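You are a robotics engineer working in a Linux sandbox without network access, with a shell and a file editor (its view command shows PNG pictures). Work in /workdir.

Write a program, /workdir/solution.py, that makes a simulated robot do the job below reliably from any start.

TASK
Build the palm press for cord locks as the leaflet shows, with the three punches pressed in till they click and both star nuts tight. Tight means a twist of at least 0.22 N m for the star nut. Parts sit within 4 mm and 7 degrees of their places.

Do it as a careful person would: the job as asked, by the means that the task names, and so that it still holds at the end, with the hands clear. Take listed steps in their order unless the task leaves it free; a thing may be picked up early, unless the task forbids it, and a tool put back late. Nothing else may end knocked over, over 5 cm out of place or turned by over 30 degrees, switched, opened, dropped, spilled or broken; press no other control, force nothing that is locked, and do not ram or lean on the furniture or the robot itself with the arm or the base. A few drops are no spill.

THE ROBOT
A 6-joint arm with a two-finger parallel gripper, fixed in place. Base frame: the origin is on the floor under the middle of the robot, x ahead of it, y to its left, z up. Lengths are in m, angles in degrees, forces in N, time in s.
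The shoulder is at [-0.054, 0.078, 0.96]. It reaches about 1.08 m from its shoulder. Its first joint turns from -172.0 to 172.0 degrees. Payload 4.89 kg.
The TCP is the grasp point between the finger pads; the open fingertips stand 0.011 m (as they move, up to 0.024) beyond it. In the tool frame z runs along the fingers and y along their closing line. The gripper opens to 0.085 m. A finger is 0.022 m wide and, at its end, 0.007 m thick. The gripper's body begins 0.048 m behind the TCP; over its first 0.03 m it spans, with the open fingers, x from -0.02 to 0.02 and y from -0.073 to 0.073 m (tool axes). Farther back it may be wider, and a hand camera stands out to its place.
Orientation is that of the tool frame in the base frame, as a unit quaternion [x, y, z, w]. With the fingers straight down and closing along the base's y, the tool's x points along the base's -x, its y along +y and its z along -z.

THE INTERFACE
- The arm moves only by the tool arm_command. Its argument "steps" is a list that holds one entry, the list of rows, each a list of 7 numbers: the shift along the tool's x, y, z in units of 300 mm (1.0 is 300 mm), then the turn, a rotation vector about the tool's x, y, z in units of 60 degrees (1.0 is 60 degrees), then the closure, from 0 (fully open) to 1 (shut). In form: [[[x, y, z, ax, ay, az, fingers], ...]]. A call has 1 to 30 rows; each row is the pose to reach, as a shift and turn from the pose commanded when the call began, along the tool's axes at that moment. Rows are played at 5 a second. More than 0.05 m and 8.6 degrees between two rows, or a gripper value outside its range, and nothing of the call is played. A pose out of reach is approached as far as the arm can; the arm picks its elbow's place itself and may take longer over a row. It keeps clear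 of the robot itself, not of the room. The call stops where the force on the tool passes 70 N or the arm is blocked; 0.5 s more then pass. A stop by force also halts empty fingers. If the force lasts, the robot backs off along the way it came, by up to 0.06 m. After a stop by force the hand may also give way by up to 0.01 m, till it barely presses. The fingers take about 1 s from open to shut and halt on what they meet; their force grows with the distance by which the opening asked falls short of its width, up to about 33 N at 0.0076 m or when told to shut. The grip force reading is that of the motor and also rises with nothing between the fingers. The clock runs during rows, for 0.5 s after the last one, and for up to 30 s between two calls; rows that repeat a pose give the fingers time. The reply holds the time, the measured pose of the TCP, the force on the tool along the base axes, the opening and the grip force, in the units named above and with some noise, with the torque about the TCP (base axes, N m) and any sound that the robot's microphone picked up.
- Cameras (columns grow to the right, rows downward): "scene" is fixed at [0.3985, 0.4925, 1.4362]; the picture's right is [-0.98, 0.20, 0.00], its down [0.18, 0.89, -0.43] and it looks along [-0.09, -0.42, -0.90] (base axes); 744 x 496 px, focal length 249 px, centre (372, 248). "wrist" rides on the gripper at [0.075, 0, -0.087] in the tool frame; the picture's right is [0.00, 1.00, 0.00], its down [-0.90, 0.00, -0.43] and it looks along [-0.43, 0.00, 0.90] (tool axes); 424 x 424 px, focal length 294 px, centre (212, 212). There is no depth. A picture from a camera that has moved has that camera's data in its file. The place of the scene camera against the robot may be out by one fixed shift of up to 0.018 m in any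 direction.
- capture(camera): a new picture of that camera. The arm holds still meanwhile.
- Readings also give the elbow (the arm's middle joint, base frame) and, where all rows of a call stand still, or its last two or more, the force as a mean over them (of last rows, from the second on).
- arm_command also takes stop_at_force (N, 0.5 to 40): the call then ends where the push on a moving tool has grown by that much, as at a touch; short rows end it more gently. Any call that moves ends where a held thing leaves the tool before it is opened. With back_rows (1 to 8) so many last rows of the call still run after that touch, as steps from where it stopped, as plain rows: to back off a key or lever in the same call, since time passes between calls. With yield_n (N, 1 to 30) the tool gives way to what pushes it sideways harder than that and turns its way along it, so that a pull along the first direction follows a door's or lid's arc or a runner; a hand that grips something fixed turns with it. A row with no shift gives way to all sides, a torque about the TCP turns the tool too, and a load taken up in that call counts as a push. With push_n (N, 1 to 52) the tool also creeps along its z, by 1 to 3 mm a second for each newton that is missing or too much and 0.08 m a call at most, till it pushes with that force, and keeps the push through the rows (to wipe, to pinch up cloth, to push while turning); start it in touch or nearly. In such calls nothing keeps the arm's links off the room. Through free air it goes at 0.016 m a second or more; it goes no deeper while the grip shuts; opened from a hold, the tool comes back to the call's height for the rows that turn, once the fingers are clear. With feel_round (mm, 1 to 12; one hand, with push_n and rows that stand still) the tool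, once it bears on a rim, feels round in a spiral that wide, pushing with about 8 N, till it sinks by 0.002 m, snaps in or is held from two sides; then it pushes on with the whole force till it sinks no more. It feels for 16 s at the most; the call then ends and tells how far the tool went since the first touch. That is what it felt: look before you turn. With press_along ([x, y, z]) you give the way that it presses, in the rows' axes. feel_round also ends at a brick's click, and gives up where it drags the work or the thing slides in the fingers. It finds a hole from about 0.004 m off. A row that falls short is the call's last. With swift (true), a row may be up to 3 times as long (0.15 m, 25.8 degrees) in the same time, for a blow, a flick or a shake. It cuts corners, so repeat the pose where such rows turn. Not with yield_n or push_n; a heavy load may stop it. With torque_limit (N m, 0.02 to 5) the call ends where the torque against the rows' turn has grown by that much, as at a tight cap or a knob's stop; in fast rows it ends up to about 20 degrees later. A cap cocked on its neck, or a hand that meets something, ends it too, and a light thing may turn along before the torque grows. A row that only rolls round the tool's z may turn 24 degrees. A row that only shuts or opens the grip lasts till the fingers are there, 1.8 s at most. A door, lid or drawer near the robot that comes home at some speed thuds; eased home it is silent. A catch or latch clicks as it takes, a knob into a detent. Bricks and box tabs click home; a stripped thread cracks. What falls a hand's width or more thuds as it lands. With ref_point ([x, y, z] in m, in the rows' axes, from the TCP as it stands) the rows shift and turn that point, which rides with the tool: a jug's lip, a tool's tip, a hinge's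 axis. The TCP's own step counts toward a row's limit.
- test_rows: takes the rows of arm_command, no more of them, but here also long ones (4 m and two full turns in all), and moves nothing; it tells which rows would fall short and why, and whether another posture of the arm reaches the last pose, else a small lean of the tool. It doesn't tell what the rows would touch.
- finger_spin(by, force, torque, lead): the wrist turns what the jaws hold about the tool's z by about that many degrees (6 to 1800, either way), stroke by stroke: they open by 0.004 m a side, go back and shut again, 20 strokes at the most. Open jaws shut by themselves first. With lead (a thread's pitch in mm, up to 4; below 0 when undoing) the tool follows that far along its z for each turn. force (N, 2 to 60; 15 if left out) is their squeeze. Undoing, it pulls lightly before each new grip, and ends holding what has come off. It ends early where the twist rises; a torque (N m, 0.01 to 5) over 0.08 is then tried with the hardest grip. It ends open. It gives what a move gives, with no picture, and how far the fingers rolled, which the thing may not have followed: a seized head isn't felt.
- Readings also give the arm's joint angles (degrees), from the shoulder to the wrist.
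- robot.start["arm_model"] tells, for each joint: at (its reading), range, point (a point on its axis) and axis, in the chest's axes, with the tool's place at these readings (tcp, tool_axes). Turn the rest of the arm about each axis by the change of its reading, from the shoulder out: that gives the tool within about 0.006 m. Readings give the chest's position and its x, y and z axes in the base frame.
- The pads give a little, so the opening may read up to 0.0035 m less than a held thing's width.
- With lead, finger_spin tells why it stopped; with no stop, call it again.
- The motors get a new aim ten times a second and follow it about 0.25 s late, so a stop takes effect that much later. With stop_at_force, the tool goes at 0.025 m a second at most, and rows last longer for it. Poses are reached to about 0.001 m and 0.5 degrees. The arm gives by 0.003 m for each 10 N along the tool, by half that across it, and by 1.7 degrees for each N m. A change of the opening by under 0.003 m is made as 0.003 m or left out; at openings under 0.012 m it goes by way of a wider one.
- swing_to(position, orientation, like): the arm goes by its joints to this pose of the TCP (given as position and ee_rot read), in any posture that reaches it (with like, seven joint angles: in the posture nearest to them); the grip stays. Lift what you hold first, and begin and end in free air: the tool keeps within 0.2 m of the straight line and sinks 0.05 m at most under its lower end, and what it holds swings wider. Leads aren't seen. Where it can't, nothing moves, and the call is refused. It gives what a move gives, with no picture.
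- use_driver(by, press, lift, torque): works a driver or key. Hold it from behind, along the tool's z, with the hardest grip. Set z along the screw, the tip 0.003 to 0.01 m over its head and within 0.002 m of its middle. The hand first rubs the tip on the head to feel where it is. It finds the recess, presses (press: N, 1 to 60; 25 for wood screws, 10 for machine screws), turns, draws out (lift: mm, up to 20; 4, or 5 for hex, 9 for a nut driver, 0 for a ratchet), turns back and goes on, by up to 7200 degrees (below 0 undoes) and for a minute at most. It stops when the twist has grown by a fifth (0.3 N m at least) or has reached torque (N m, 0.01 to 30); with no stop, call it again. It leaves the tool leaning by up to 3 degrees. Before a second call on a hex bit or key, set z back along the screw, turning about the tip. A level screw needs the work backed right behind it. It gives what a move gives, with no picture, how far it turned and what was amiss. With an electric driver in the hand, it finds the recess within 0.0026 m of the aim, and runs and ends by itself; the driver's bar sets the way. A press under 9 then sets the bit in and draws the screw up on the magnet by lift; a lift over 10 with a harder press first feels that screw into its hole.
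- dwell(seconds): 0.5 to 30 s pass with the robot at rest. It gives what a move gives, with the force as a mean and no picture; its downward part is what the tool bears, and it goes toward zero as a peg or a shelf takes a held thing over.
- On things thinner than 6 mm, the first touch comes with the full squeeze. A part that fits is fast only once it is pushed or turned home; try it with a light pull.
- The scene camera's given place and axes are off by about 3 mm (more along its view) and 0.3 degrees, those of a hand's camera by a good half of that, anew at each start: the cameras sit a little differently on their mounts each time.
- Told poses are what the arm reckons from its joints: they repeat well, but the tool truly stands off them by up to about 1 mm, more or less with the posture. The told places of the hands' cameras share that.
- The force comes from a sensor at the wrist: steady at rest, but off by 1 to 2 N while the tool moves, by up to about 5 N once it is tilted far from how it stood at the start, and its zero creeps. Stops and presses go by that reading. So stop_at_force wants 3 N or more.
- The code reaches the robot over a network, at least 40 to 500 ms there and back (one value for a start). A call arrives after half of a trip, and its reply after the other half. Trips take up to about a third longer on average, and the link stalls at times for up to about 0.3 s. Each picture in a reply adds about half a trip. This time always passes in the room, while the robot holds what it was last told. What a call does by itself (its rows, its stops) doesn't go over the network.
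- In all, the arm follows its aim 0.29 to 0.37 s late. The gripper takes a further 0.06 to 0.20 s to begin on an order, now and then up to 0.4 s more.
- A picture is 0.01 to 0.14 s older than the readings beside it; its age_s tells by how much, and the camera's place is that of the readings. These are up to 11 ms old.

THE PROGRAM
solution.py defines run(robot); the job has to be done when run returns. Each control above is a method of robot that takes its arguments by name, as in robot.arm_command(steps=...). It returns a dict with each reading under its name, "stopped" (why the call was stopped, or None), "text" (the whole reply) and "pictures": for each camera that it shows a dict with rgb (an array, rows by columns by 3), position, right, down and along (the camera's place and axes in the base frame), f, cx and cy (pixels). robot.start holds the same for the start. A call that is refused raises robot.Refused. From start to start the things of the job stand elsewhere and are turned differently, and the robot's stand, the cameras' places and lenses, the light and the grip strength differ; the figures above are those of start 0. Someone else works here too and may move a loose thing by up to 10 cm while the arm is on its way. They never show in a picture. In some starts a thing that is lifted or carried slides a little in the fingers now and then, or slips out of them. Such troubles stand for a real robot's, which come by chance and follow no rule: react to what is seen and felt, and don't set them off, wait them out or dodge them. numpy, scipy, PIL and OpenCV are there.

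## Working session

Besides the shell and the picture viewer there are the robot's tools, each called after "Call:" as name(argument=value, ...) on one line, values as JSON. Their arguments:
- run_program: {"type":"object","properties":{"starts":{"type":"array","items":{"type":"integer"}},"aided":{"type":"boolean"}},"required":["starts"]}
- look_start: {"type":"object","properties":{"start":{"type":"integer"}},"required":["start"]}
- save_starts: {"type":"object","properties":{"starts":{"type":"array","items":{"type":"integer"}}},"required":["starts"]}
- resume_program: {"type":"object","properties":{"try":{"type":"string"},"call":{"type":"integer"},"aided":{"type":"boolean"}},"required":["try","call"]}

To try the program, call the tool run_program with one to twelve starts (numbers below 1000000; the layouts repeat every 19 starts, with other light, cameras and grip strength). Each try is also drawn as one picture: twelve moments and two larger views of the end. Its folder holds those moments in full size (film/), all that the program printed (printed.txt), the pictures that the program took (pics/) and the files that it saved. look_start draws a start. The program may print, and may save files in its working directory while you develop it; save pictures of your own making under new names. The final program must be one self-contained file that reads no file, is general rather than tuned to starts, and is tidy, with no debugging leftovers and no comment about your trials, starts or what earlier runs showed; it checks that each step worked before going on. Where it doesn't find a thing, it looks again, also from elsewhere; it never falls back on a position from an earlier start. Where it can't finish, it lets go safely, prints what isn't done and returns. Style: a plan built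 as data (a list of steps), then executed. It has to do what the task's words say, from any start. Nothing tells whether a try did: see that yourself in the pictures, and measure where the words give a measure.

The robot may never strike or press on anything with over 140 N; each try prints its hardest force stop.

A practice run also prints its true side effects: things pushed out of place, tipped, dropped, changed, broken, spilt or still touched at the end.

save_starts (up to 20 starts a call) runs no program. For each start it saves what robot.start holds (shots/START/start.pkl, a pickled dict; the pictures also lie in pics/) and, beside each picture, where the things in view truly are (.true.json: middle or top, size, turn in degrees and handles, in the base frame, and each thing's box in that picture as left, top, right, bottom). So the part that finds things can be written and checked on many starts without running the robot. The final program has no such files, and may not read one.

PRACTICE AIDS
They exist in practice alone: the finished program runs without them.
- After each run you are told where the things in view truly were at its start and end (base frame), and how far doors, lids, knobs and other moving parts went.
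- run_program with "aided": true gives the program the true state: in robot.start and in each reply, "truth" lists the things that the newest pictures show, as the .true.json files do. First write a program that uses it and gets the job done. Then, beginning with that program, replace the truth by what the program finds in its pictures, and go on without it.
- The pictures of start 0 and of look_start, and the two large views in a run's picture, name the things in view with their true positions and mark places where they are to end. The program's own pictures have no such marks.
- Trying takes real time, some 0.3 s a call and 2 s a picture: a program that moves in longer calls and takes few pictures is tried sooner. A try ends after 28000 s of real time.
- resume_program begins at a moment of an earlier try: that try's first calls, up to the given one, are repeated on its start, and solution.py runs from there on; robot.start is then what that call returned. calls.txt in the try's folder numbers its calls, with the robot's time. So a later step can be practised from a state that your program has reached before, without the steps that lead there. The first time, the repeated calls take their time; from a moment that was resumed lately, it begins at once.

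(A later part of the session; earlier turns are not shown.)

```bash
cd /workdir && cat src/60_plan*
```

```text
# ---------------------------------------------------------------- planning moves and grasps

@dataclass(frozen=True)
class Seat:
    """How a kind of part goes in, as heights of the part's underside above the board."""
    home: float
    rims: tuple
    caught: float
    slack: float = 3.
    play: float = .65


RAM_TOP, BRIDGE_TOP = 77, SHOULDER + 11.6

# A part comes down past its rims to its home. Once it is caught, it slides home by itself when let go.
# It counts as home when it is seen within the slack of that height. The play is how far off it may come down.
SEATS = {
    'cup': Seat(POCKET_FLOOR, (PLATE_TOP,), PLATE_TOP - 4.5),
    'collar': Seat(PLATE_TOP, (STUD_TOP, SHOULDER), SHOULDER - 14),
    'spring': Seat(30.5, (STUD_TOP, SHOULDER), SHOULDER - 14, slack=6, play=1),
    'ram': Seat(RAM_TOP - 11.6, (STUD_TOP, SHOULDER), RAM_TOP - 6, play=1),
    'bush': Seat(RAM_TOP - 9.8, (STUD_TOP, SHOULDER, RAM_TOP), SHOULDER - 20),
    'punch': Seat(RAM_TOP - 22, (RAM_TOP,), RAM_TOP - 9, play=1),
    'bridge': Seat(SHOULDER, (STUD_TOP,), SHOULDER + 9),
    'nut': Seat(BRIDGE_TOP, (STUD_TOP,), STUD_TOP - 2.5, slack=2),
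    'rod': Seat(RAM_TOP + 10, (BRIDGE_TOP,), BRIDGE_TOP - 18, slack=4),
}

# Where each kind can be gripped: (width, lower end, upper end) along its axis.
GRIPS = {
    'cup': [(27.9, -10.9, 10.9)], 'collar': [(28.8, -5.2, 5.2)], 'spring': [(25, -16, 16)],
    'bush': [(27, .2, 9.6), (19.4, -9.6, .2)], 'punch': [(20, 6, 16), (12, -13, 6)], 'nut': [(35, -3, 8)],
    'rod': [(38, 22.5, 34), (12, -5, 22.5)], 'ram': [(38, -5.8, 5.8)], 'bridge': [(30, -5.8, 5.8)],
}
LYING_TILTS = {kind: (90,) for kind in KIT} | {'punch': (78.5,), 'rod': (79,), 'bush': (69, 90)}
TOP_HEAVY = ('punch', 'rod')
HOVER = 32.


@functools.lru_cache(None)
def hand_balls(opening):
    """Balls (centres, radii) in the tool frame that fill out the gripper and its camera."""
    tip, *links = finger_boxes(opening)
    sided = [(*tip, 0, 4.4)] + [(*box, r, 1.4 * r) for box, r in zip(links, (3.5, 6, 8, 9.5))]
    single = [((-56, -22, -128), (-28, 22, -82), 11, 14), ((62, -18, -120), (98, 18, -85), 11, 14),
              ((35, -10, -118), (66, 10, -96), 10, 14), ((-40, -40, -170), (40, 40, -80), 40, 12)]
    balls = []
    for count, (low, high, r, step) in enumerate(sided + single):
        lines = [np.linspace(a + r, b - r, int(np.ceil(max(b - a - 2 * r, 0) / step)) + 1) for a, b in zip(low, high)]
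        for side in (1, -1) if count < len(sided) else (1,):
            balls += [(x, side * y, z, r) for x, y, z in itertools.product(*lines)]
    balls = np.array(balls, np.float32)
    return balls[:, :3], balls[:, 3]


@dataclass
class Hold:
    """A way to grip a part: the tool's pose in the part's frame, and by how much the tool may fall short of it."""
    tool: np.ndarray
    width: float
    cost: float
    leeway: float = 2.5


@functools.lru_cache(None)
def holds(kind):
    """The ways to grip a kind of part across its axis, each to be tried at several bearings about that axis."""
    found = []
    slants = (0, 12, 24, 36) if kind in BARS else (0, 15, 30, 38, 45, 52, 60, 75, 90, 105, 120, 135, 150, 165, 180)
    for (width, low, high), slant in itertools.product(GRIPS[kind], sorted({*slants, *(-s for s in slants[1:-1])})):
        R = turn(Y, slant) @ DOWN
        line = np.linspace(low, high, 41)[:, None] * Z - Z * (low + high) / 2
        asides = (0, -22, 22, -45, 45, -65, 65) if kind in BARS else (0, -3.5, 3.5, -7, 7)
        for aside, depth in itertools.product(asides, (-10, -6, -3, 0, 1.5, 3, 5, 8, 12)):
            middle = np.array([0 if kind in BARS else aside, 0, fingertip(width) - depth])
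            x, _, z = np.moveaxis((line + X * np.array([0, -2, 2, -4, 4])[:, None, None]) @ R + middle, -1, 0)
            on_pad = (abs(x) < FINGER_HALF_WIDTH - .7) & (z < fingertip(width) - .7) & (z > fingertip(width) - 34)
            contact, *if_misplaced = on_pad.mean(1) * (high - low)
            tool = pose(R, Z * (low + high) / 2 + X * aside * (kind in BARS) - R @ middle)
            centres, radii = hand_balls(round(width + 3))
            if contact > 3.9 and (SHAPES[kind].distance(carry(tool, centres)) - radii).min() > .9:
                cost = max(0, min(high - low, 14) - contact) ** 2 / 14 + abs(aside) / (15 if kind in BARS else 10)
                cost += 2 * np.square(np.maximum(1 - np.array(if_misplaced) / min(contact, 7), 0)).sum()
                cost += .3 * (slant > 0) + 2 * (width < GRIPS[kind][0][0])
                found.append(Hold(tool, width, cost, np.clip(contact - 4.5, 2.5, 6 if slant == 0 else 2.5)))
    return found


def seat_holds(kind):
    """The holds by which a part can be built in: a nut has to turn about the tool's own axis."""
    return [hold for hold in holds(kind) if kind != 'nut' or abs(hold.tool[0, 2:]).sum() < .01]


def end_holds(kind):
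    """The ways to grip a round part by its two ends, for where its sides are hemmed in."""
    shape = SHAPES[kind]
    width, R = shape.top - shape.bottom, np.c_[Y, Z, X]
    return [Hold(pose(R, -R @ [aside, 0, fingertip(width) - depth]), width, 5 + abs(aside) / 4)
            for aside, depth in itertools.product((0, -4, 4, -7, 7), (2, 4, 7))] if width < 40 and not shape.slab else []


def bearings(kind):
    """The turns about its own axis that leave a part the same to the fingers."""
    return pose(turn(Z, np.arange(0, 360, 180 if kind in BARS else 60 if kind == 'nut' else 15)))


def backed(tools, distance):
    """Tool poses drawn back from a part as nearly upward as the open fingers allow."""
    y = tools[..., :3, 1]
    return shifted(tools, distance * unit(Z - y * y[..., 2:]))


def aimed(turns, lens, target, distance):
    """Tool poses from which the camera sees the target a little above the middle of its picture."""
    return pose(turns, target - distance * (turns @ lens[:3, :3] @ unit(Z - Y * .17)) - turns @ lens[:3, 3])


def pinch(gap, least, ample):
    """The cost of a narrow gap."""
    return np.where(gap < least, np.inf, 4 * (np.maximum(ample - gap, 0) / (ample - least)) ** 2)


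@dataclass
class Berth:
    """Where a part may be put: its poses, each with a cost, and how much higher it may be let go."""
    poses: np.ndarray
    costs: np.ndarray
    rises: np.ndarray
    entry: float
    most_slant: float = 62.


@dataclass
class Move:
    """How to take a part and where it is bound for."""
    cost: float
    hold: Hold
    tool: np.ndarray
    opening: float
    berth: Berth
    place: np.ndarray


class Planner:
    def __init__(self, scene, kinematics):
        self.scene, self.kinematics = scene, kinematics
        x, y, _ = carry(scene.board.pose, DOOR_CORNER[None])[0] - kinematics.origin
        side = int(y > 0)
        kinematics.limits[0, side] = np.arctan2(y, x) + (1 - 2 * side) * np.arcsin(min(1, 70 / np.hypot(x, y)))

    def gaps(self, tools, opening, but=(), load=None):
        """For each tool pose, the least gap of the hand, arm and load to the ground, to known things, to other things."""
        centres, radii = hand_balls(round(opening))
        if load is not None:
            centres, radii = np.r_[centres, load], np.r_[radii, np.zeros(len(load))]
        _, links, thickness = self.kinematics.chain(self.kinematics.solve(tools)[0])
        scene, found = self.scene, []
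        for points, r in ((carry(tools, centres).astype(np.float32), radii), (links, thickness)):
            room = np.minimum(scene.ground(points, r), scene.door_distance(points) - r)
            found.append([room.min(-1), nearest(scene.things(but), points, r).min(-1),
                          (scene.clutter_distance(points) - r).min(-1)])
        return np.min(found, 0)

    def crowding(self, tools, opening, but=()):
        ground, known, other = self.gaps(tools, opening, but)
        return .4 * pinch(ground, 1, 3.5) + pinch(known, 1.2, 6) + .4 * np.maximum(12 - other, 0)

    def strain(self, tools):
        """The cost of a posture: leaning, and being near the end of a joint's range."""
        lean = angle(tools[..., :3, 2], -Z)
        spare = np.minimum(*(self.kinematics.solve(shifted(tools, Z * rise))[1] for rise in (0, HOVER + 10)))
        return np.where(lean > 66, np.inf, (lean / 42) ** 2 + (np.maximum(lean - 45, 0) / 9) ** 2) + .3 * pinch(spare, 0, 10)

    def raised(self, tool, height):
        """A pose above the tool, drawn in toward the robot as far as its reach demands."""
        inward = unit((self.kinematics.origin - tool[:3, 3]) * [1, 1, 0])
        tries = shifted(tool, Z * max(height - tool[2, 3], 0) + inward * np.arange(0, 241, 20)[:, None])
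        return tries[(self.kinematics.solve(tries)[1] > -1).argmax()]

    def route(self, start, goal, opening, but=(), load=None):
        """Rows from start to goal: up, across by the joints and down, no higher than what is in the way demands."""
        best = -np.inf, None
        for height in (0, *np.arange(max(start[2, 3], goal[2, 3]), self.scene.table + 560, 25)):
            a, b = (self.raised(end, height) for end in (start, goal))
            legs = straight(start, a, 8), self.kinematics.sweep(a, b, 14, 4), straight(b, goal, 8)
            up, across, down = (self.gaps(leg, opening, but, load).min(0) for leg in legs)
            room = min(across.min() - 14, up.min() - min(up[0] - 1, 1), down.min() - min(down[-1] - 1, 1))
            if room > best[0] + .5 or room > 0:
                best = room, (a, b)
            if room > 0:
                break
        a, b = best[1]
        rows = list(self.kinematics.sweep(a, b, 44, 7.5))
        if gaps(start, a)[0] > 1:
            rows = [*straight(start, a), a, *rows]
        return [*rows, b, *straight(b, goal, 30)] if gaps(b, goal)[0] > 1 else rows

    def viewpoint(self, target, distance, lens, here, opening, toward=Z, apart=(), facing=None, but=()):
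        """A tool pose that shows the target, best from `toward`, and not from near any direction in `apart`."""
        leans = [(bearing, lean) for lean in range(0, 51, 10) for bearing in spread(0, 360, 600 / (lean + 1e-3))]
        turns = Rotation.from_euler('ZYZ', [(bearing, lean, roll - bearing) for bearing, lean in leans
                                            for roll in range(0, 360, 20)], degrees=True).as_matrix() @ DOWN
        farther = np.array([1, 1.25, 1.55])[:, None]
        tools = aimed(turns, lens, target, (distance * farther)[..., None])
        back = unit(carry(tools[0], lens[None, :3, 3])[:, 0] - target)
        cost = (angle(back, toward) / 14) ** 2 + sum((np.maximum(50 - angle(back, other), 0) / 8) ** 2 for other in apart)
        if facing is not None:
            cost = cost + (angle(turns[:, :, 0] * [1, 1, 0], facing) / 30) ** 2
        travel = np.linalg.norm(self.kinematics.solve(tools)[0] - self.kinematics.solve(here)[0], axis=-1)
        cost = (cost + 9 * (farther - 1) + self.strain(tools) + .3 * travel).ravel()
        tools, best = tools.reshape(-1, 4, 4), (np.inf, None)
        for batch in np.argsort(cost)[:2400].reshape(-1, 60):
            if cost[batch[0]] >= best[0]:
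                break
            eyes = carry(tools[batch], lens[None, :3, 3])
            sight = target + unit(eyes - target) * np.arange(20, 160, 7)[:, None]
            hidden = nearest(self.scene.things(but), sight).min(1)
            total = cost[batch] + pinch(self.gaps(tools[batch], opening).min(0), 10, 18) + np.clip(9 - hidden, 0, 12)
            best = min(best, (total.min(), tools[batch[total.argmin()]]), key=lambda option: option[0])
        return best[1]

    def take(self, part, hold, limit):
        """The best way (cost, tool, opening) to get a hold on a part where it lies."""
        tools = part.pose @ bearings(part.kind) @ hold.tool
        strain, best = self.strain(tools), (limit, None, None)
        strain += sum(5 * (gaps(tools, missed)[1] < 25) for missed in part.misses)
        for margin, extra in ((10, 0), (5, 2.5)):
            cost = strain + extra
            for rise, opening in ((0, hold.width + margin), (0, hold.width), (12, hold.width + margin),
                                  (HOVER, hold.width + margin), (70, hold.width + margin)):
                open_ = cost < best[0]
                if open_.any():
                    here = self.crowding(backed(tools[open_], rise), opening, [part])
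                    cost[open_] = np.maximum(cost[open_], strain[open_] + extra + here)
            if cost.min() < best[0]:
                best = cost.min(), tools[cost.argmin()], hold.width + margin
        return best

    def leave(self, part, grip, width, berth, limit=np.inf):
        """The best way (cost, part's pose, how much higher it is let go) to put down a part held at `grip`."""
        tools = berth.poses @ inverse(grip)
        strain = berth.costs + np.maximum(*(self.strain(shifted(tools, Z * rise)) for rise in (berth.rises[0], berth.entry)))
        strain[angle(tools[:, :3, 2], -Z) > berth.most_slant] = np.inf
        crowding, best = np.zeros(len(tools)), (limit, None, None)
        for rise in (*np.arange(berth.entry + 36, berth.rises[-1] + 6, -12), *berth.rises[::-1]):
            open_ = strain + crowding < best[0]
            if not open_.any():
                break
            for opening in (width + 8, width) if rise in berth.rises else (width + 8,):
                here = self.crowding(backed(tools[open_], rise), opening, [part])
                crowding[open_] = np.maximum(crowding[open_], here)
            cost = np.where(open_, strain + crowding + rise / 40, np.inf)
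            if rise in berth.rises and cost.min() < best[0]:
                best = cost.min(), berth.poses[cost.argmin()], rise
        return best

    def move(self, part, berth, options, limit):
        """The cheapest move of a part to a berth by one of the holds, if there is any under the limit."""
        tools = np.array([hold.tool for hold in options])[:, None]
        taking = self.strain(part.pose @ bearings(part.kind) @ tools).min(1)
        leaving = (self.strain(berth.poses @ tools) + berth.costs).min(1)
        bounds = taking + leaving + [hold.cost for hold in options]
        best = None
        for k in np.argsort(bounds):
            if bounds[k] >= limit - .3:
                break
            hold = options[k]
            cost, tool, opening = self.take(part, hold, limit - hold.cost - leaving[k])
            if tool is not None:
                rest, place, _ = self.leave(part, inverse(hold.tool), hold.width, berth, limit - hold.cost - cost)
                if place is not None:
                    limit = hold.cost + cost + rest
                    best = Move(limit, hold, tool, opening, berth, place)
        return best

    def seat(self, kind, home):
        """The berth of a part in the press."""
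        seat = SEATS[kind]
        turns = pose(turn(Z, np.arange(0, 360, 180 if kind in BARS else 15)))
        drop = seat.caught - seat.home
        rises = np.array([drop - 2.]) if kind == 'nut' else np.linspace(0, drop - 1, int(np.clip(drop / 2.5, 2, 9)))
        return Berth(home @ turns, np.zeros(len(turns)), rises, seat.rims[0] - seat.home, 3 if kind == 'nut' else 62)

    def free_spots(self, part, count=4):
        """Level places with room around them and well within reach, as (cost, point)."""
        scene = self.scene
        points = grid(scene.centre, 400, 20).reshape(-1, 3)
        on_board = scene.board.distance(points + Z * 4) < 0
        points[on_board, 2] += BOARD_THICKNESS
        compass = turn(Z, np.arange(0, 360, 30)) @ X
        size = min(part.shape.reach, 48)
        near, far = (points[:, None] + compass * r + Z * 8 for r in (size + 8, size + 40))
        level = abs(scene.ground(near) - 8).max(1) < 1
        level &= scene.over_table(far).all(1) & (scene.clutter_distance(far).min(1) > 20)
        things = scene.things([part])
        level &= (nearest(things, near).min(1) > 8) & (nearest(things, points + Z * 8) > 15)
        radius = np.linalg.norm((points - self.kinematics.origin)[:, :2], axis=1)
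        cost = (abs(radius - 620) / 160) ** 2 + (20 - nearest(things, far).mean(1)) / 3 + .7 * ~on_board
        cost += np.maximum(220 - np.linalg.norm(points - scene.centre, axis=1), 0) / 60
        cost += np.maximum(450 - scene.door_distance(points), 0) / 80
        cost = np.where(level, cost + np.linalg.norm(points - part.middle, axis=1) / 500, np.inf)
        spots = []
        while len(spots) < count and np.isfinite(cost.min()):
            spots.append((cost.min(), points[cost.argmin()]))
            cost[np.linalg.norm(points - spots[-1][1], axis=1) < 100] = np.inf
        return spots

    def rest(self, part, lying):
        """A berth on free ground, where the part stands as it is built in, or lies with its top toward the robot."""
        kind, poses, costs = part.kind, [], []
        for (cost, spot), yaw in itertools.product(self.free_spots(part), range(0, 360, 30)):
            outward = unit((spot - self.kinematics.origin) * [1, 1, 0])
            rolls = range(0, 360, 60 if kind == 'nut' else 30)
            for tilt, roll in itertools.product(LYING_TILTS[kind], rolls) if lying else [(0, 0)]:
                R = turn(Z, yaw) @ turn(Y, tilt) @ turn(Z, roll)
                if not lying or angle(R[:, 2], -outward) < 100:
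                    poses.append(pose(R, spot - Z * (part.shape.creases @ R[2]).min()))
                    costs.append(.3 * cost + lying * (angle(R[:, 2], -outward) / 70) ** 2)
        return Berth(np.array(poses), np.array(costs), np.array([0., 1.5]), 0) if poses else None

    def detour(self, part, seat, lying, limit):
        """The cheapest move of a part to free ground from where it can well go on toward its seat."""
        kind, berth = part.kind, self.rest(part, lying)
        counted, axis = [], 0 if kind in BARS else 2
        while berth and (move := self.move(part, berth, holds(kind) + end_holds(kind) * lying, limit)):
            alike = abs(berth.poses - move.place)[:, :3, [axis, 3]].max((1, 2)) < .01
            if alike.argmax() in counted or len(counted) > 9:
                return move
            onward = self.plan(Thing(kind, move.place), seat, may_stand=lying, may_lie=False)
            if onward and onward.cost < 12:
                return move
            berth.costs[alike] += onward.cost - 9 if onward else 15
            counted.append(alike.argmax())

    def plan(self, part, seat, may_stand=True, may_lie=True):
        """The best next move for a part: straight to its seat, or to where it can be gripped afresh."""
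        kind = part.kind
        best = self.move(part, seat, seat_holds(kind), 30)
        for lying, extra, allowed in ((False, 7, may_stand and kind not in TOP_HEAVY), (True, 11, may_lie and kind not in BARS)):
            limit = best.cost - extra if best else 50
            if allowed and limit > 1 and (move := self.detour(part, seat, lying, limit)):
                best = move
                best.cost += extra
        return best

    def shove(self, part):
        """The push with the shut fingertips, as the tool's first and last pose, that gives a part most room."""
        scene, skin = self.scene, part.skin[::3]
        things, best = scene.things([part]), (np.inf, None)
        lengths = np.arange(0, 30 + .6 * part.shape.reach, 5)
        height = max(skin[:, 2].min() + 3.5, skin[:, 2].max() - 9)
        leans = [(0, 0), (20, 0), (-20, 0), (40, 0), (-40, 0), (0, 30), (0, -30)]
        turns = Rotation.from_euler('XYZ', [(*lean, roll) for lean in leans for roll in range(0, 360, 90)], degrees=True)
        tips = np.array([(-back, aside, 0) for back in (12, 18) for aside in (0, -5, 5)])
        first_way = unit(part.pose[:3, 0 if part.kind in BARS else 2] * [1, 1, 0] + X / 999)
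        for way in turn(Z, np.arange(0, 360, 15)) @ first_way:
            moved = skin + Z * 1.5 + way * lengths[:, None, None]
            room = scene.distance(moved, [part]).min(1)
            free = (room > min(room[0], 1) - .7) & (scene.clutter_distance(moved).min(1) > 10)
            last = np.cumprod(free & scene.over_table(moved + way * 40).all(1)).sum() - 1
            gain = nearest(things, moved[last]).mean() - nearest(things, moved[0]).mean() + lengths[last] / 40
            gain += 2 * way @ unit(scene.centre - part.middle) + (way @ part.axis) ** 2 * (part.kind in BARS) * (4 + last)
            if last < 3 or gain < 0:
                continue
            frame = pose(np.c_[way, np.cross(Z, way), Z], [*part.middle[:2], height])
            local = carry(inverse(frame), skin)
            behind = local[(abs(local[:, 1]) < FINGER_HALF_WIDTH) & (local[:, 2] > -2), 0].min(initial=0)
            tools = frame @ pose(turns.as_matrix() @ DOWN, tips[:, None] + X * behind) @ pose(p=-Z * fingertip(0))
            tools = shifted(tools, Z * angle(tools[..., :3, 2], -Z)[..., None] / 7)
            cost = self.strain(tools) + np.linalg.norm(tips, axis=1)[:, None] / 3 + abs(tips[:, 1:2]) / 3 - gain
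            cost += sum(4 * (gaps(tools, missed)[0] < 12) for missed in part.misses)
            for offset in (0, Z * 15, Z * HOVER, *(way * lengths[last:0:-3, None])):
                open_ = cost < best[0]
                if open_.any():
                    cost[open_] += .3 * self.crowding(shifted(tools[open_], offset), 0, [part] * bool(np.any(offset * way)))
            if cost.min() < best[0]:
                first = tools.reshape(-1, 4, 4)[cost.argmin()]
                best = cost.min(), (first, shifted(first, way * (lengths[last] + 4)))
        return best[1]
```

```bash
cd /workdir && cat src/10_geometry* src/30_fit*; cat dev/log.py dev/brief.sh
```

```text
# ---------------------------------------------------------------- geometry

X, Y, Z = np.eye(3)


def unit(v):
    return v / np.maximum(np.linalg.norm(v, axis=-1, keepdims=True), 1e-9)


def angle(a, b):
    """The angle between two directions, in degrees."""
    return np.degrees(np.arccos(np.clip((unit(a) * unit(b)).sum(-1), -1, 1)))


def spun(rotvec):
    rotvec = np.asarray(rotvec, float)
    return Rotation.from_rotvec(rotvec.reshape(-1, 3)).as_matrix().reshape(rotvec.shape + (3,))


def turn(axis, degrees):
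    return spun(np.radians(degrees)[..., None] * unit(np.asarray(axis, float)))


def pose(R=np.eye(3), p=(0, 0, 0)):
    R, p = np.asarray(R, float), np.asarray(p, float)
    T = np.zeros(np.broadcast_shapes(R.shape[:-2], p.shape[:-1]) + (4, 4))
    T[..., :3, :3], T[..., :3, 3], T[..., 3, 3] = R, p, 1
    return T


def shifted(T, by):
    return pose(T[..., :3, :3], T[..., :3, 3] + by)


def inverse(T):
    back = np.swapaxes(T[..., :3, :3], -1, -2)
    return pose(back, -(back @ T[..., :3, 3:])[..., 0])


def carry(T, points):
    """Points (..., n, 3) of a frame, as seen from outside it."""
    return points @ np.swapaxes(T[..., :3, :3], -1, -2) + T[..., None, :3, 3]


def swing(a, b):
    """The least rotation that takes direction a to direction b."""
    axis = np.cross(a, b)
    return turn(axis if np.linalg.norm(axis) > 1e-6 else np.cross(a, X + Y / 3), angle(a, b))


def between(A, B, share):
    """Poses on the straight way from A to B."""
    share = np.asarray(share, float)[..., None]
    rotvec = Rotation.from_matrix(A[:3, :3].T @ B[:3, :3]).as_rotvec()
    return pose(A[:3, :3] @ spun(rotvec * share), A[:3, 3] + (B[:3, 3] - A[:3, 3]) * share)


def outside(*gaps):
    """Joins the signed gaps along square axes into one signed distance."""
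    beyond = np.sqrt(sum(np.maximum(g, 0) ** 2 for g in gaps))
    return beyond + np.minimum(functools.reduce(np.maximum, gaps), 0)


def spread(low, high, step, least=1):
    """Evenly spread values, each in the middle of its share of the range."""
    n = max(least, int(round((high - low) / step)))
    return low + (high - low) * (np.arange(n) + .5) / n


def grid(centre, span, step):
    """A level square of points."""
    line = np.arange(-span, span + 1, step)
    return (np.stack(np.meshgrid(line, line, [0], indexing='ij'), -1)[:, :, 0] + centre).astype(np.float32)


class Shape:
    """A solid about its z axis, made of simple pieces, less its bores.

    cones: (x, r0, z0, r1, z1, paint); bores: (x, r, z0, z1); slab: (half x, half y, z0, z1);
    star: (mean r, lobe, z0, z1); dome: (r, z0, height). An endless bore shows no rims.
    The mark is the middle of what has the main paint.
    """

    def __init__(self, paint, cones=(), bores=(), slab=None, star=None, dome=None):
        self.paint, self.cones, self.bores, self.slab, self.star, self.dome = paint, cones, bores, slab, star, dome
        skin, normals, paints = (np.concatenate(column) for column in zip(*self._faces(paint)))
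        self.bottom, self.top = skin[:, 2].min(), skin[:, 2].max()
        self.corners = np.array(list(itertools.product(*zip(skin.min(0), skin.max(0)))))
        self.reach = np.linalg.norm(skin, axis=1).max()
        bare = (self.distance(skin + .4 * normals) > 0) & (self.distance(skin - .4 * normals) < 0)
        self.skin, self.normals, self.paints = skin[bare], normals[bare], paints[bare]
        self.radius = np.hypot(*skin.T[:2]).max()
        self.mark = self.skin[self.paints == PAINTS.index(paint)].mean(0) * Z
        self.creases, self.crease_steps = (np.concatenate(column) for column in zip(*self._creases()))
        self.sight = np.r_[0, np.geomspace(.8, min(2 * self.reach, 60), 8)].astype(np.float32)

    def _star(self, bearing):
        return self.star[0] + self.star[1] * np.cos(6 * bearing)

    def distance(self, P, solid=False):
        x, y, z = P[..., 0], P[..., 1], P[..., 2]
        radii = {at: np.sqrt((x - at) ** 2 + y * y) for at in {0} | {c[0] for c in (*self.cones, *self.bores)}}
        pieces = [outside(radii[at] - (r0 if r0 == r1 else r0 + (r1 - r0) * np.clip((z - z0) / (z1 - z0), 0, 1)),
                          np.maximum(z0 - z, z - z1)) for at, r0, z0, r1, z1, _ in self.cones]
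        if self.slab:
            a, b, z0, z1 = self.slab
            pieces.append(outside(abs(x) - a, abs(y) - b, np.maximum(z0 - z, z - z1)))
        if self.star:
            rim = self.star[0] + self.star[1] if solid else self._star(np.arctan2(y, x))
            pieces.append(outside(radii[0] - rim, np.maximum(self.star[2] - z, z - self.star[3])))
        if self.dome:
            r, z0, height = self.dome
            pieces.append(np.maximum((np.hypot(radii[0] / r, (z - z0) / height) - 1) * height, z0 - z))
        d = functools.reduce(np.minimum, pieces)
        for at, r, z0, z1 in () if solid else self.bores:
            floor = z - z0 if z0 > self.bottom + .1 else r
            d = np.maximum(d, np.minimum(r - radii[at], floor))
        return d

    def _faces(self, paint):
        """Points, normals and paints that cover the surface evenly."""
        step = 5. if self.slab else 2.6
        faces = []

        def ring(at, r, z, outward, upward, colour):
            a = spread(0, 2 * np.pi, step / np.mean(r(np.arange(9.)) if callable(r) else r), 3)
            spoke = np.c_[np.cos(a), np.sin(a), 0 * a]
            points = spoke * (r(a)[:, None] if callable(r) else r) + [at, 0, z]
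            faces.append((points, unit(spoke * outward + Z * upward), np.full(len(a), PAINTS.index(colour))))

        for at, r0, z0, r1, z1, colour in self.cones:
            for z in spread(z0, z1, step):
                ring(at, r0 + (r1 - r0) * (z - z0) / (z1 - z0), z, 1, 0, colour)
            for r, z, side in ((r0, z0, -1), (r1, z1, 1)):
                for inner in spread(0, r, step):
                    ring(at, inner, z, 0, side, colour)
        if self.star:
            for z in spread(*self.star[2:], step):
                ring(0, self._star, z, 1, 0, paint)
            for z, side in zip(self.star[2:], (-1, 1)):
                for inner in spread(0, self.star[0] - 1, step):
                    ring(0, inner, z, 0, side, paint)
        if self.dome:
            r, z0, height = self.dome
            for a in np.arccos(spread(0, 1, step / r) ** .7):
                ring(0, r * np.cos(a), z0 + height * np.sin(a), np.cos(a) / r, np.sin(a) / height, paint)
        if self.slab:
            a, b, z0, z1 = self.slab
            spans = [(-a, a), (-b, b), (z0, z1)]
            for axis, side in itertools.product(range(3), range(2)):
                lines = [[span[side]] if k == axis else spread(*span, step) for k, span in enumerate(spans)]
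                points = np.array(list(itertools.product(*lines)))
                normals = np.tile(np.eye(3)[axis] * (2 * side - 1), (len(points), 1))
                faces.append((points, normals, np.full(len(points), PAINTS.index(paint))))
        return faces

    def _creases(self):
        """Points on the sharp edges, each with the step along its edge that it stands for."""
        ends = [(at, r, z) for at, r0, z0, r1, z1, _ in self.cones for r, z in ((r0, z0), (r1, z1))]
        ends += [(0, *self.dome[:2])] if self.dome else []
        rims = [end for end in ends if ends.count(end) == 1]
        rims += [(at, r, z) for at, r, z0, z1 in self.bores for z in (z0, z1) if np.isfinite(z)]
        loops = []
        for at, r, z in rims:
            a = spread(0, 2 * np.pi, 2.6 / r, 12)
            loops.append(np.c_[at + r * np.cos(a), r * np.sin(a), 0 * a + z])
        for z in self.star[2:] if self.star else ():
            a = spread(0, 2 * np.pi, np.pi / 30)
            loops.append(np.c_[self._star(a) * np.cos(a), self._star(a) * np.sin(a), 0 * a + z])
        edges = [(p, (np.roll(p, -1, 0) - np.roll(p, 1, 0)) / 2) for p in loops]
        if self.slab:
            a, b, z0, z1 = self.slab
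            for z, side in itertools.product((z0, z1), (-1, 1)):
                for along, half, middle in ((X, a, [0, side * b, z]), (Y, b, [side * a, 0, z])):
                    t = spread(-half, half, 5)
                    edges.append((middle + t[:, None] * along, np.tile(along * (t[1] - t[0]), (len(t), 1))))
        return edges

    def outline(self, eyes):
        """The edges that show from each of the eyes (h, 3): points, steps along them, which are in sight."""
        count = len(eyes)
        points = [np.broadcast_to(self.creases, (count,) + self.creases.shape)]
        steps = [np.broadcast_to(self.crease_steps, points[0].shape)]
        real = [np.ones(points[0].shape[:2], bool)]
        for at, r0, z0, r1, z1, _ in self.cones:
            e = eyes - X * at
            graze = (r0 + (r1 - r0) * (e[:, 2] - z0) / (z1 - z0)) / np.hypot(e[:, 0], e[:, 1] + 1e-9)
            share = spread(0, 1, (4.5 if self.slab else 2.6) / (z1 - z0), 2)[:, None]
            for side in (1, -1):
                a = np.arctan2(e[:, 1], e[:, 0]) + side * np.arccos(np.clip(graze, -1, 1))
                spoke = np.c_[np.cos(a), np.sin(a), 0 * a][:, None]
                run = spoke * (r1 - r0) + Z * (z1 - z0)
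                points.append(spoke * r0 + [at, 0, z0] + run * share)
                steps.append(np.broadcast_to(run / len(share), points[-1].shape))
                real.append(np.repeat(abs(graze[:, None]) < .9, len(share), 1))
        if self.dome:
            r, z0, height = self.dome
            scale = np.array([r, r, height])
            e = unit((eyes - Z * z0) / scale)[:, None]
            a = spread(-np.pi / 2, np.pi / 2, np.pi / 20)[:, None]
            level = unit(np.cross(Z, e + 1e-6))
            crest = np.cross(e, level)
            points.append((crest * np.cos(a) + level * np.sin(a)) * scale + Z * z0)
            steps.append((level * np.cos(a) - crest * np.sin(a)) * scale * np.pi / 20)
            real.append(np.ones((count, len(a)), bool))
        points = np.concatenate(points, 1)
        return points, np.concatenate(steps, 1), np.concatenate(real, 1) & self.in_sight(points, eyes)

    def in_sight(self, points, eyes):
        toward = unit(eyes[:, None] - points).astype(np.float32)
        probes = points.astype(np.float32)[:, :, None] + toward[:, :, None] * self.sight[:, None]
        return self.distance(probes).min(-1) > -.25


def drum(r, z0, z1, paint, at=0):
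    return at, r, z0, r, z1, paint


def holes(z0, z1, *places):
    """Bores at each (x, r) and at its mirror image."""
    return [(at, r, z0, z1) for x, r in places for at in sorted({-x, x})]


POST, NEST = 78, 40
PLATE_TOP, POCKET_FLOOR, SHOULDER, STUD_TOP = 18.3, 10.3, 118.5, 142
BOARD_THICKNESS = 8.8

# Each part has its origin in its middle and its z pointing up as it is built in. The origin of the base,
# the board and the rack lies on the board's top, and x runs along the row of posts.
SHAPES = {
    'cup': Shape('white', [drum(13.9, -10.4, 10.7, 'white')], [(0, 8.1, -4.8, 10)]),
    'collar': Shape('yellow', [drum(14.35, -5.05, 5, 'yellow')], [(0, 7.55, -5.05, 5)]),
    'spring': Shape('green', [drum(12.5, -16.2, 16.2, 'green')], [(0, 8.5, -np.inf, np.inf)]),
    'bush': Shape('brass', [drum(13.55, .3, 9.45, 'brass'), drum(9.8, -9.55, .3, 'brass')], [(0, 7.55, -9.55, 9.35)]),
    'punch': Shape('black', [drum(10, 6, 15.9, 'black'), drum(5.95, -13, 6, 'steel'), (0, 4.8, -16, 5.95, -13, 'steel')]),
    'nut': Shape('black', [drum(10, -8, -3, 'black')], [(0, 4.1, -8, 7.85)], star=(16.5, 1.8, -3, 7.85)),
    'rod': Shape('red', [drum(18.85, 22.8, 34, 'red'), drum(5.85, -43.5, 22.8, 'steel')], dome=(18.85, 34, 9.2)),
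    'ram': Shape('red', (), holes(-5.9, 5.8, (0, 6.25), (NEST, 6.25), (POST, 10.25)), slab=(98, 19, -5.9, 5.8)),
    'bridge': Shape('blue', (), holes(-5.8, 5.8, (0, 6.5), (POST, 4.45)), slab=(98, 14.95, -5.8, 5.8)),
    'base': Shape('grey', [drum(r, z0, z1, 'steel', at) for at in (-POST, POST)
                           for r, z0, z1 in ((6.9, PLATE_TOP, SHOULDER), (3.9, SHOULDER, STUD_TOP))],
                  holes(POCKET_FLOOR, PLATE_TOP, (0, 14.4), (NEST, 14.4)), slab=(100, 45, 3.4, PLATE_TOP)),
    'rack': Shape('wood', (), holes(0, 16, (25, 6.5), (75, 6.5)), slab=(100, 20, 0, 16)),
    'board': Shape('wood', slab=(350, 135, -BOARD_THICKNESS, 0)),
}


# ---------------------------------------------------------------- fitting shapes to pictures

class Sighting:
    """The outline of a shape at several poses, and the edges that lie near it in one view.

    Edges behind the screens, which are (shape, pose) pairs, are left out. A held part is in front of the fingers.
    """

    def __init__(self, shape, poses, view, screens=(), held=False):
        self.shape, self.view = shape, view
        self.eyes = carry(inverse(poses), view.eye[None])[:, 0]
        self.points, self.steps, self.shown = shape.outline(self.eyes)
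        self.usable, self.screens = view.whole if held else view.past_hand, screens
        self.shown &= self.unscreened(carry(poses, self.points))

    def unscreened(self, points):
        view = self.view
        clear = view.read(self.usable, view.project(points)) > .5
        middle = points.mean((0, 1))
        size = np.linalg.norm(points - middle, axis=-1).max()
        for shape, T in self.screens:
            line = middle + unit(view.eye - middle) * np.arange(0, 150, 6)[:, None]
            near = shape.distance(carry(inverse(T), line)) < size + 4
            if near.any():
                depths = np.arange(max(6 * near.argmax() - 6, 2), 150 - 6 * near[::-1].argmax() + 6, 4.)
                probes = points[:, :, None] + unit(view.eye - points)[:, :, None] * depths[:, None]
                clear &= shape.distance(carry(inverse(T), probes).astype(np.float32)).min(-1) > -.2
        return clear

    def match(self, poses, reach):
        """Finds the best edge within reach (mm) across each outline point."""
        view, frame = self.view, self.view.frame
        self.world = carry(poses, self.points)
        q = (self.world - frame[:3, 3]) @ frame[:3, :3]
        q[..., 2] = np.maximum(q[..., 2], 5)
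        pixels = view.project(self.world)
        run = view.project(carry(poses, self.points + .1 * self.steps)) - pixels
        normal = unit(run)[..., ::-1] * [1, -1]
        self.scale = view.f / np.median(q[..., 2])
        self.length = self.shown * np.linalg.norm(run, axis=-1) * 10 / self.scale
        self.reach = max(reach * self.scale, 1.5)
        stride = max(.5, self.reach / 8)
        offsets = stride * np.arange(-np.ceil(self.reach / stride) - 2, np.ceil(self.reach / stride) + 3)
        seen = self.length > 0
        profile = view.read(view.image, pixels[seen][:, None] + normal[seen][:, None] * offsets[:, None])
        rise = np.sqrt(((profile[:, 2:] - profile[:, :-2]) ** 2).sum(-1)) / max(1, 2 * stride) ** .5
        before, here, after = rise[:, :-2], rise[:, 1:-1], rise[:, 2:]
        merit = ((here >= before) & (here > after)) * np.minimum(here, 30) * np.exp(
            -1.5 * (offsets[2:-2] / self.reach) ** 2)
< truncated lines 299-306 >
....6
        return self

    def slopes(self, pivots):
        """How each miss changes with a shift, and with a turn about the pivots."""
        return np.concatenate([self.pull, np.cross(self.world - pivots[..., None, :], self.pull)], -1)

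    def agreement(self):
        """The length of outline that lies on an edge, the length that lies near one, and the length in sight."""
        widths = max(.7, .45 * self.scale), max(1.3, 1.1 * self.scale)
        return *((self.length * self.strength * np.exp(-.5 * (self.miss / w) ** 2)).sum(1) for w in widths), self.length.sum(1)

    def colouring(self, poses):
        """The area of skin that has the right paint, and the area in sight."""
        shape, view = self.shape, self.view
        keep = slice(None, None, max(1, len(shape.skin) // 160) | 1)
        skin = np.broadcast_to(shape.skin[keep], (len(poses),) + shape.skin[keep].shape)
        facing = (unit(self.eyes[:, None] - skin) * shape.normals[keep]).sum(-1)
        world = carry(poses, skin)
        area = np.maximum(facing - .15, 0) * shape.in_sight(skin, self.eyes) * self.unscreened(world)
        odds, pixels = np.zeros(area.shape), view.project(world)
        for paint in set(shape.paints):
            which = shape.paints[keep] == paint
            odds[:, which] = view.read(view.paint[paint], pixels[:, which]) / 255
        return (area * odds).sum(1), area.sum(1)


def scan(shape, poses, views, reach=(12, 12, 18), **options):
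    """Tries each pose at all shifts within reach. Gives it at its best shift, with the length of outline on edges."""
    cell, slack = 1.5, int(np.linalg.norm(reach) / 2 + 2)
    shifts = cell * np.array(list(itertools.product(*(range(-int(r / cell), int(r / cell) + 1) for r in reach))))
    middle, fit = poses[:, :3, 3].mean(0), 0
    for view in views:
        s = Sighting(shape, poses, view, **options)
        origin, scale = view.project(middle), cell * view.f / ((middle - view.eye) @ view.frame[:3, 2])
        spots = (view.project(carry(poses, s.points)) - origin) / scale
        runs = ((view.project(carry(poses, s.points + .1 * s.steps)) - origin) / scale - spots)[s.shown] * 10 * cell
        spots = np.round(spots[s.shown]).astype(int)
        half = int(abs(spots).max(initial=0))
        pixels = origin + scale / 2 * grid(np.zeros(3), 2 * (half + slack), 1)[..., :2]
        along_u, along_v = np.gradient(view.read(view.image, pixels), axis=(0, 1))
        edges = np.stack([(along_v ** 2 - along_u ** 2).sum(-1), -2 * (along_u * along_v).sum(-1)], -1)
        edges *= view.read(s.usable, pixels)[..., None] / (np.linalg.norm(edges, axis=-1, keepdims=True) + 25)
        edges = cv2.GaussianBlur(edges, (0, 0), 1.2)[::2, ::2]
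        windows = np.lib.stride_tricks.sliding_window_view(edges, (2 * slack + 1,) * 2, (0, 1))
        cells, column = np.unique((spots + half) @ [2 * half + 1, 1], return_inverse=True)
        windows = windows[cells // (2 * half + 1), cells % (2 * half + 1)].reshape(len(cells), 2, (2 * slack + 1) ** 2)
        wanted = (runs @ [1, 1j]) ** 2 / (np.linalg.norm(runs, axis=1) + 1e-9)
        response = sum(sparse.csr_matrix((weights, (np.nonzero(s.shown)[0], column)), (len(poses), len(cells)))
                       @ windows[:, k] for k, weights in enumerate((wanted.real, wanted.imag)))
        response -= .15 * np.bincount(np.nonzero(s.shown)[0], abs(wanted), len(poses))[:, None]
        offsets = np.clip(np.round((view.project(middle + shifts) - origin) / scale), -slack, slack).astype(int)
        fit = fit + response.astype(np.float32)[:, (offsets + slack) @ [2 * slack + 1, 1]]
    return shifted(poses, shifts[fit.argmax(1)]), fit.max(1)


def nudged(poses, step):
    return pose(spun(step[..., 3:]) @ poses[..., :3, :3], poses[..., :3, 3] + step[..., :3])


def refine(shape, poses, views, reaches, stiffness=None, **options):
    """Moves each pose till the shape's outline lies on the views' edges. Stiffness (6 x 6) ties it to its start."""
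    moved = np.zeros((len(poses), 6))
    stiffness = np.zeros((6, 6)) if stiffness is None else stiffness
    damping = np.diag([.3, .3, .3, 60, 60, 60])
    for count, reach in enumerate(reaches):
        if count % 2 == 0:
            sightings = [Sighting(shape, poses, view, **options) for view in views]
        normal, drive = stiffness + damping, -moved @ stiffness
        for s in sightings:
            slopes = s.match(poses, reach).slopes(poses[:, :3, 3])
            weighted = np.swapaxes(slopes * s.weight[..., None], 1, 2)
            normal, drive = normal + weighted @ slopes, drive + (weighted @ s.miss[..., None])[..., 0]
        step = np.linalg.solve(normal, drive[..., None])[..., 0]
        poses, moved = nudged(poses, step), moved + step
    return poses


def judge(shape, poses, views, **options):
    """For each pose: the share of its outline on edges, the weight of evidence, the share of skin in the right paint."""
    sightings = [Sighting(shape, poses, view, **options).match(poses, 1.5) for view in views]
    on_edge, near_edge, length = sum(np.array(s.agreement()) for s in sightings)
    painted, area = sum(np.array(s.colouring(poses)) for s in sightings)
    return on_edge / (length + 10), np.maximum(on_edge + 2 * near_edge - .8 * length, 0), painted / (area + 1)


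def calibrate(things, views, mount, reaches=(3, 2, 1.5, 1, 1, 1)):
    """Fits the camera's mount along with the things [shape, pose], changing both in place."""
    error = np.r_[mount[:3, 3], Rotation.from_matrix(mount[:3, :3]).as_rotvec()]
    prior = np.diag([.5] * 3 + [1e5] * 3)
    for reach in reaches:
        size = 6 * len(things) + 6
        normal, drive = np.diag(np.tile([.3, .3, .3, 60, 60, 60], len(things) + 1)), np.zeros(size)
        normal[-6:, -6:] += prior
        drive[-6:] -= prior @ error
        for (k, (shape, T)), view in itertools.product(enumerate(things), views):
            if view.shows(carry(T, shape.creases[::8])).mean() > .25:
                s = Sighting(shape, T[None], view).match(T[None], reach)
                by_camera = (s.slopes(view.eye)[0].reshape(-1, 2, 3) @ view.frame[:3, :3]).reshape(-1, 6)
                slopes = np.c_[s.slopes(T[:3, 3])[0], -by_camera]
                columns = np.r_[6 * k:6 * k + 6, size - 6:size]
                normal[np.ix_(columns, columns)] += slopes.T @ (slopes * s.weight[0, :, None])
                drive[columns] += slopes.T @ (s.weight[0] * s.miss[0])
        step = np.linalg.solve(normal, drive).reshape(-1, 6)
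        for (_, T), own in zip(things, step):
            T[:] = nudged(T, own)
        error += step[-1]
        mount[:] = pose(spun(error[3:]), error[:3])


# ---- dev logging
import time as _t, pickle as _pk, os as _os
np.set_printoptions(suppress=True,precision=1,linewidth=200)
_S={'calls':0,'t0':_t.time(),'b':None,'pics':0}
_F=open('log.txt','w')
def L(*a): print(f"[{_S['calls']}]",*a,file=_F,flush=True)
def _f(p): return f'{p.kind} {p.middle} t{angle(p.axis,Z):.0f} m{p.merit:.2f}'
def _wrap(cls,name,after=None,before=None):
    old=getattr(cls,name)
    def new(self,*a,**k):
        c=before(self,*a,**k) if before else None
        r=old(self,*a,**k)
        if after: after(self,r,c,*a,**k)
        return r
    setattr(cls,name,new); return new
def _note(s,r,c,reading,aim=None):
    _S['calls']+=1; t=[l for l in reading['text'].split('\n') if l.startswith('heard')]
    if t: L('   ',t)
    _S['last']=_S.get('last',[])[-4:]+[(s.tool,s.force,reading['stopped'])]
    if reading['stopped'] and 'as much as was asked' not in reading['stopped'] and 'torque asked' not in reading['stopped']: L('    STOP',reading['stopped'][:150],s.tool[:3,3],s.force)
_wrap(Arm,'note',_note); _S['calls']=-1
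_D=open('fits.pkl','wb')
def D(*a): _pk.dump(a,_D); _D.flush()
def _shoot(s,r,c): _S['calls']+=1; r.call=_S['calls']; _S['pics']+=1; D('view',r.call,r.tool,s.arm.opening,s.camera.mount)
_wrap(Watcher,'shoot',_shoot)
def _stock(s,r,c,views,centre,span,*a): L('stock',span,len(s.scene.parts),'missing',s.scene.missing(),[_f(p) for p in s.scene.loose() if p.merit<.42])
_wrap(Watcher,'take_stock',_stock)
_wrap(Watcher,'find_work',lambda s,r,c:L('base',s.scene.base.middle,'mount',s.camera.mount[:3,3],np.degrees(Rotation.from_matrix(s.camera.mount[:3,:3]).as_rotvec()).round(2).tolist(),f'{_t.process_time():.0f}s'))
_wrap(Watcher,'examine',lambda s,r,c,p:L(' examine',_f(p),'moved',f'{np.linalg.norm(p.middle-c):.1f}','' if r else 'GONE',[v.call for v in p.views]),lambda s,p:p.middle.copy())
_wrap(Watcher,'confirm',lambda s,r,c,p:D('confirm',p.kind,p.pose,[_S['calls']]) or L(' confirm',p.middle-c,_S['j'],_tr(p.kind,p.pose),'' if r else 'GONE'),lambda s,p:p.middle.copy())
_r=refit
def refit(p,views,scene,*a):
    r=_r(p,views,scene,*a); D('refit',p.kind,r.pose,[v.call for v in views],r.merit); return r
_j=judge
def judge(*a,**k):
    r=_j(*a,**k); i=r[1].argmax(); _S['j']=f's{r[0][i]:.2f} p{r[2][i]:.2f}'; _S.setdefault('js',[]).append(_S['j']); return r
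def _ih(s,r,c,p,g,v): D('held',p.kind,v.tool@r,[v.call],v.tool@g); L(' in hand',r[:3,3]-g[:3,3],np.degrees(Rotation.from_matrix(r[:3,:3]@g[:3,:3].T).as_rotvec()),_S['js'][1::2],f'w{s.arm.opening:.1f}',_tr(p.kind,v.tool@r))
_wrap(Watcher,'in_hand',_ih,lambda *a:_S.update(js=[]))
_wrap(Watcher,'locate',lambda s,r,c,g,v,*a:D('locate',g.kind,r,[w.call for w in v]) or L('  locate',g.kind,r[:3,3]-g.middle,np.degrees(Rotation.from_matrix(r[:3,:3]@g.pose[:3,:3].T).as_rotvec()).round(2).tolist()))
_wrap(Planner,'plan',lambda s,m,c,p,h,**k:k or L(' plan',m and f'{"seat" if m.berth.entry else "park"} c{m.cost:.0f} lean {angle(m.tool[:3,2],-Z):.0f} w{m.hold.width}+{m.opening-m.hold.width:.0f} {_t.process_time()-c:.0f}s'),lambda *a,**k:_t.process_time())
_wrap(Builder,'pick',lambda s,r,c,p,m:L(' pick',r,f'w{s.arm.opening:.1f}'))
_wrap(Builder,'dropped',lambda s,r,c:r and L(' DROPPED'),lambda s:_S.setdefault('hits',[]).append((s.arm.tool@s.grip)[2,3]))
_wrap(Builder,'set_aside',None,lambda s:L(' SET ASIDE'))
_wrap(Builder,'make_room',None,lambda s,p:L(' MAKE ROOM'))
def _low(s,r,c,place,rise): L(' lower',r,f'rise {rise:.0f} calls {_S["calls"]-c} lean {angle(s.arm.tool[:3,2],-Z):.0f}','end',((s.arm.tool@s.grip)[:3,3]-place[:3,3]),'F',s.arm.force,'hits',[round(float(z-place[2,3]),1) for z in _S['hits'][:10]])
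_wrap(Builder,'lower',_low,lambda *a:_S.update(hits=[]) or _S['calls'])
_wrap(Builder,'inspect',lambda s,r,c,p,at:L(' home' if r is not None and abs(r)<SEATS[p.kind].slack else ' NOT HOME',_f(p),'off',p.middle-s.home(p.kind,at)[:3,3],f'{angle(p.pose[:3,0],s.scene.base.pose[:3,0]):.1f}' if p.kind in BARS else ''))
_wrap(Builder,'centre_ram',None,lambda s:L(' CENTRE RAM'))
_wrap(Arm,'open_to',lambda s,r,c,w:_S.update(shut=s.opening) if w==0 else None)
_wrap(Builder,'grasp',lambda s,r,c,p,m,t:r or L(' grasp False',_S['shut'],[(T[:3,3]-t[:3,3],F,(w or '')[:60]) for T,F,w in _S['last'][-2:-1]]),lambda *a:_S.update(shut=None))
_wrap(Builder,'spin',lambda s,r,c:L(' spin',s.tight,s.arm.reading.get('fingers rolled'),f'{s.arm.tool[2,3]-c:.1f}'),lambda s:s.arm.tool[2,3])
def _step(s,*a):
    L('STEP',*a,f'cpu {_t.process_time():.0f}s wall {_t.time()-_S["t0"]:.0f}s pics {_S["pics"]}')
    if s.scene: _pk.dump(dict(parts=[(p.kind,p.pose,p.merit,p.built) for p in s.scene.parts],board=s.scene.board.pose,base=s.scene.base.pose,rack=s.scene.rack.pose,mount=s.watcher.camera.mount,hues=s.watcher.camera.hues_seen.astype(np.float32),lens=s.watcher.lens,step=_S.setdefault('step',0)),open(f'state{_S["calls"]:04d}.pkl','wb'))
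    if s.scene and not _os.path.exists('maps.pkl'): _pk.dump((s.scene.on_table,s.scene.bulky,s.scene.clutter.astype(np.float16)),open('maps.pkl','wb'))
    _S['step']=_S.get('step',0)+1
_new={getattr(Builder,n):_wrap(Builder,n,None,_step) for n in ('survey','fit','press')}
PLAN[:]=[(t,_new.get(a,a),*d) for t,a,*d in PLAN]
_NAME={'nest cup':'cup','stop collar':'collar','die spring':'spring','guide bush':'bush','punch':'punch','star nut':'nut','red ram bar':'ram','blue bridge':'bridge','push rod':'rod','press base':'base'}
def _tr(kind,T):
    c=[t for t in _S.get('truth') or [] if _NAME.get(t['name'])==kind]
    if not c: return ''
    t=min(c,key=lambda t:np.linalg.norm(1000*np.array(t['centre'])-T[:3,3])); return f"ERR{T[:3,3]-1000*np.array(t['centre'])} t{angle(T[:3,2],Z):.0f}/{t['tilt']}"
class _Proxy:
    def __init__(s,robot): s._r=robot; s.start=robot.start
    def __getattr__(s,n): return getattr(s._r,n)
    def capture(s,**k): r=s._r.capture(**k); _S['truth']=r.get('truth'); return r
_RESUME=None
def _restore(robot):
    import glob
    d=glob.glob(f'/workdir/runs/{_RESUME[0]}')[0]; st=_pk.load(open(f'{d}/state{_RESUME[1]:04d}.pkl','rb'))
    start=_pk.load(open(d+'/start.pkl' if _os.path.exists(d+'/start.pkl') else f'/workdir/shots/{d.split("start")[-1]}/start.pkl','rb'))
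    _pk.dump(start,open('start.pkl','wb')); robot.start={**start,**robot.dwell(seconds=.5),'pictures':start['pictures']}
    def restore(b):
        w=b.watcher; w.lens=st['lens']; w.camera.mount=st['mount']; w.camera.hues_seen=st['hues'].astype(float); w.surveys=1
        w.scene=sc=Scene(Thing('board',st['board']),Thing('rack',st['rack'],built=True),Thing('base',st['base'],built=True)); sc.parts=[Thing(*p) for p in st['parts']]
        sc.on_table,sc.bulky,c=_pk.load(open(d+'/maps.pkl','rb')); sc.clutter=c.astype(np.float32); w.planner=Planner(sc,b.arm.kinematics); b.arm.set_opening(b.arm.opening)
        _S['calls']=_RESUME[1]+1; _S['step']=st['step']
    PLAN[:]=[('restore',restore)]+PLAN[st['step']:][:_RESUME[2]]
_run=run
def run(robot):
    import traceback
    robot=_Proxy(robot)
    if _RESUME: _restore(robot)
    else: _pk.dump({**robot.start,'pictures':{k:{a:b for a,b in v.items() if a!='rgb'} for k,v in robot.start['pictures'].items()}},open('start.pkl','wb'))
    try: _run(robot)
    except Exception: L(traceback.format_exc()); print(traceback.format_exc()[-600:])
    L('END',f'cpu {_t.process_time():.0f}s wall {_t.time()-_S["t0"]:.0f}s pics {_S["pics"]}')
_wrap(Planner,'shove',lambda s,r,c,p:L(' SHOVE',_f(p),r and (r[1]-r[0])[:3,3]))
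#!/bin/bash
# brief.sh RUNDIR-prefix : the unusual lines of a log
for d in /workdir/runs/$1*; do echo "== $(basename $d)"; python3 - $d/log.txt <<'P'
import sys,re
out=[]; step=''
for l in open(sys.argv[1]):
    l=l.rstrip(); m=re.match(r'\[(\d+)\] STEP (\S* ?\S*) ',l)
    if m: step=f'[{m[1]}] {m[2]}'; continue
    odd=re.search(r'GONE|CENTRE|False|NOT HOME|DROP|ASIDE|ROOM|STOP|None|Traceback|Error|END|thud|crack|File',l) or ('stock' in l and ("missing {}" not in l or '520' not in l))
    m=re.search(r'lower True.*calls (\d+)',l); odd=odd or (m and int(m[1])>7)
    m=re.search(r'(examine|home).* m(\d\.\d+)',l); odd=odd or (m and float(m[2])<.42)
    if odd: out.append((step+' | ' if step else '    ')+re.sub(r' +',' ',l)[:170]); step=''
print('\n'.join(out[:int(__import__('os').environ.get('N',22))]+(['   ...',out[-1]] if len(out)>int(__import__('os').environ.get('N',22)) else [])))
P
done
```

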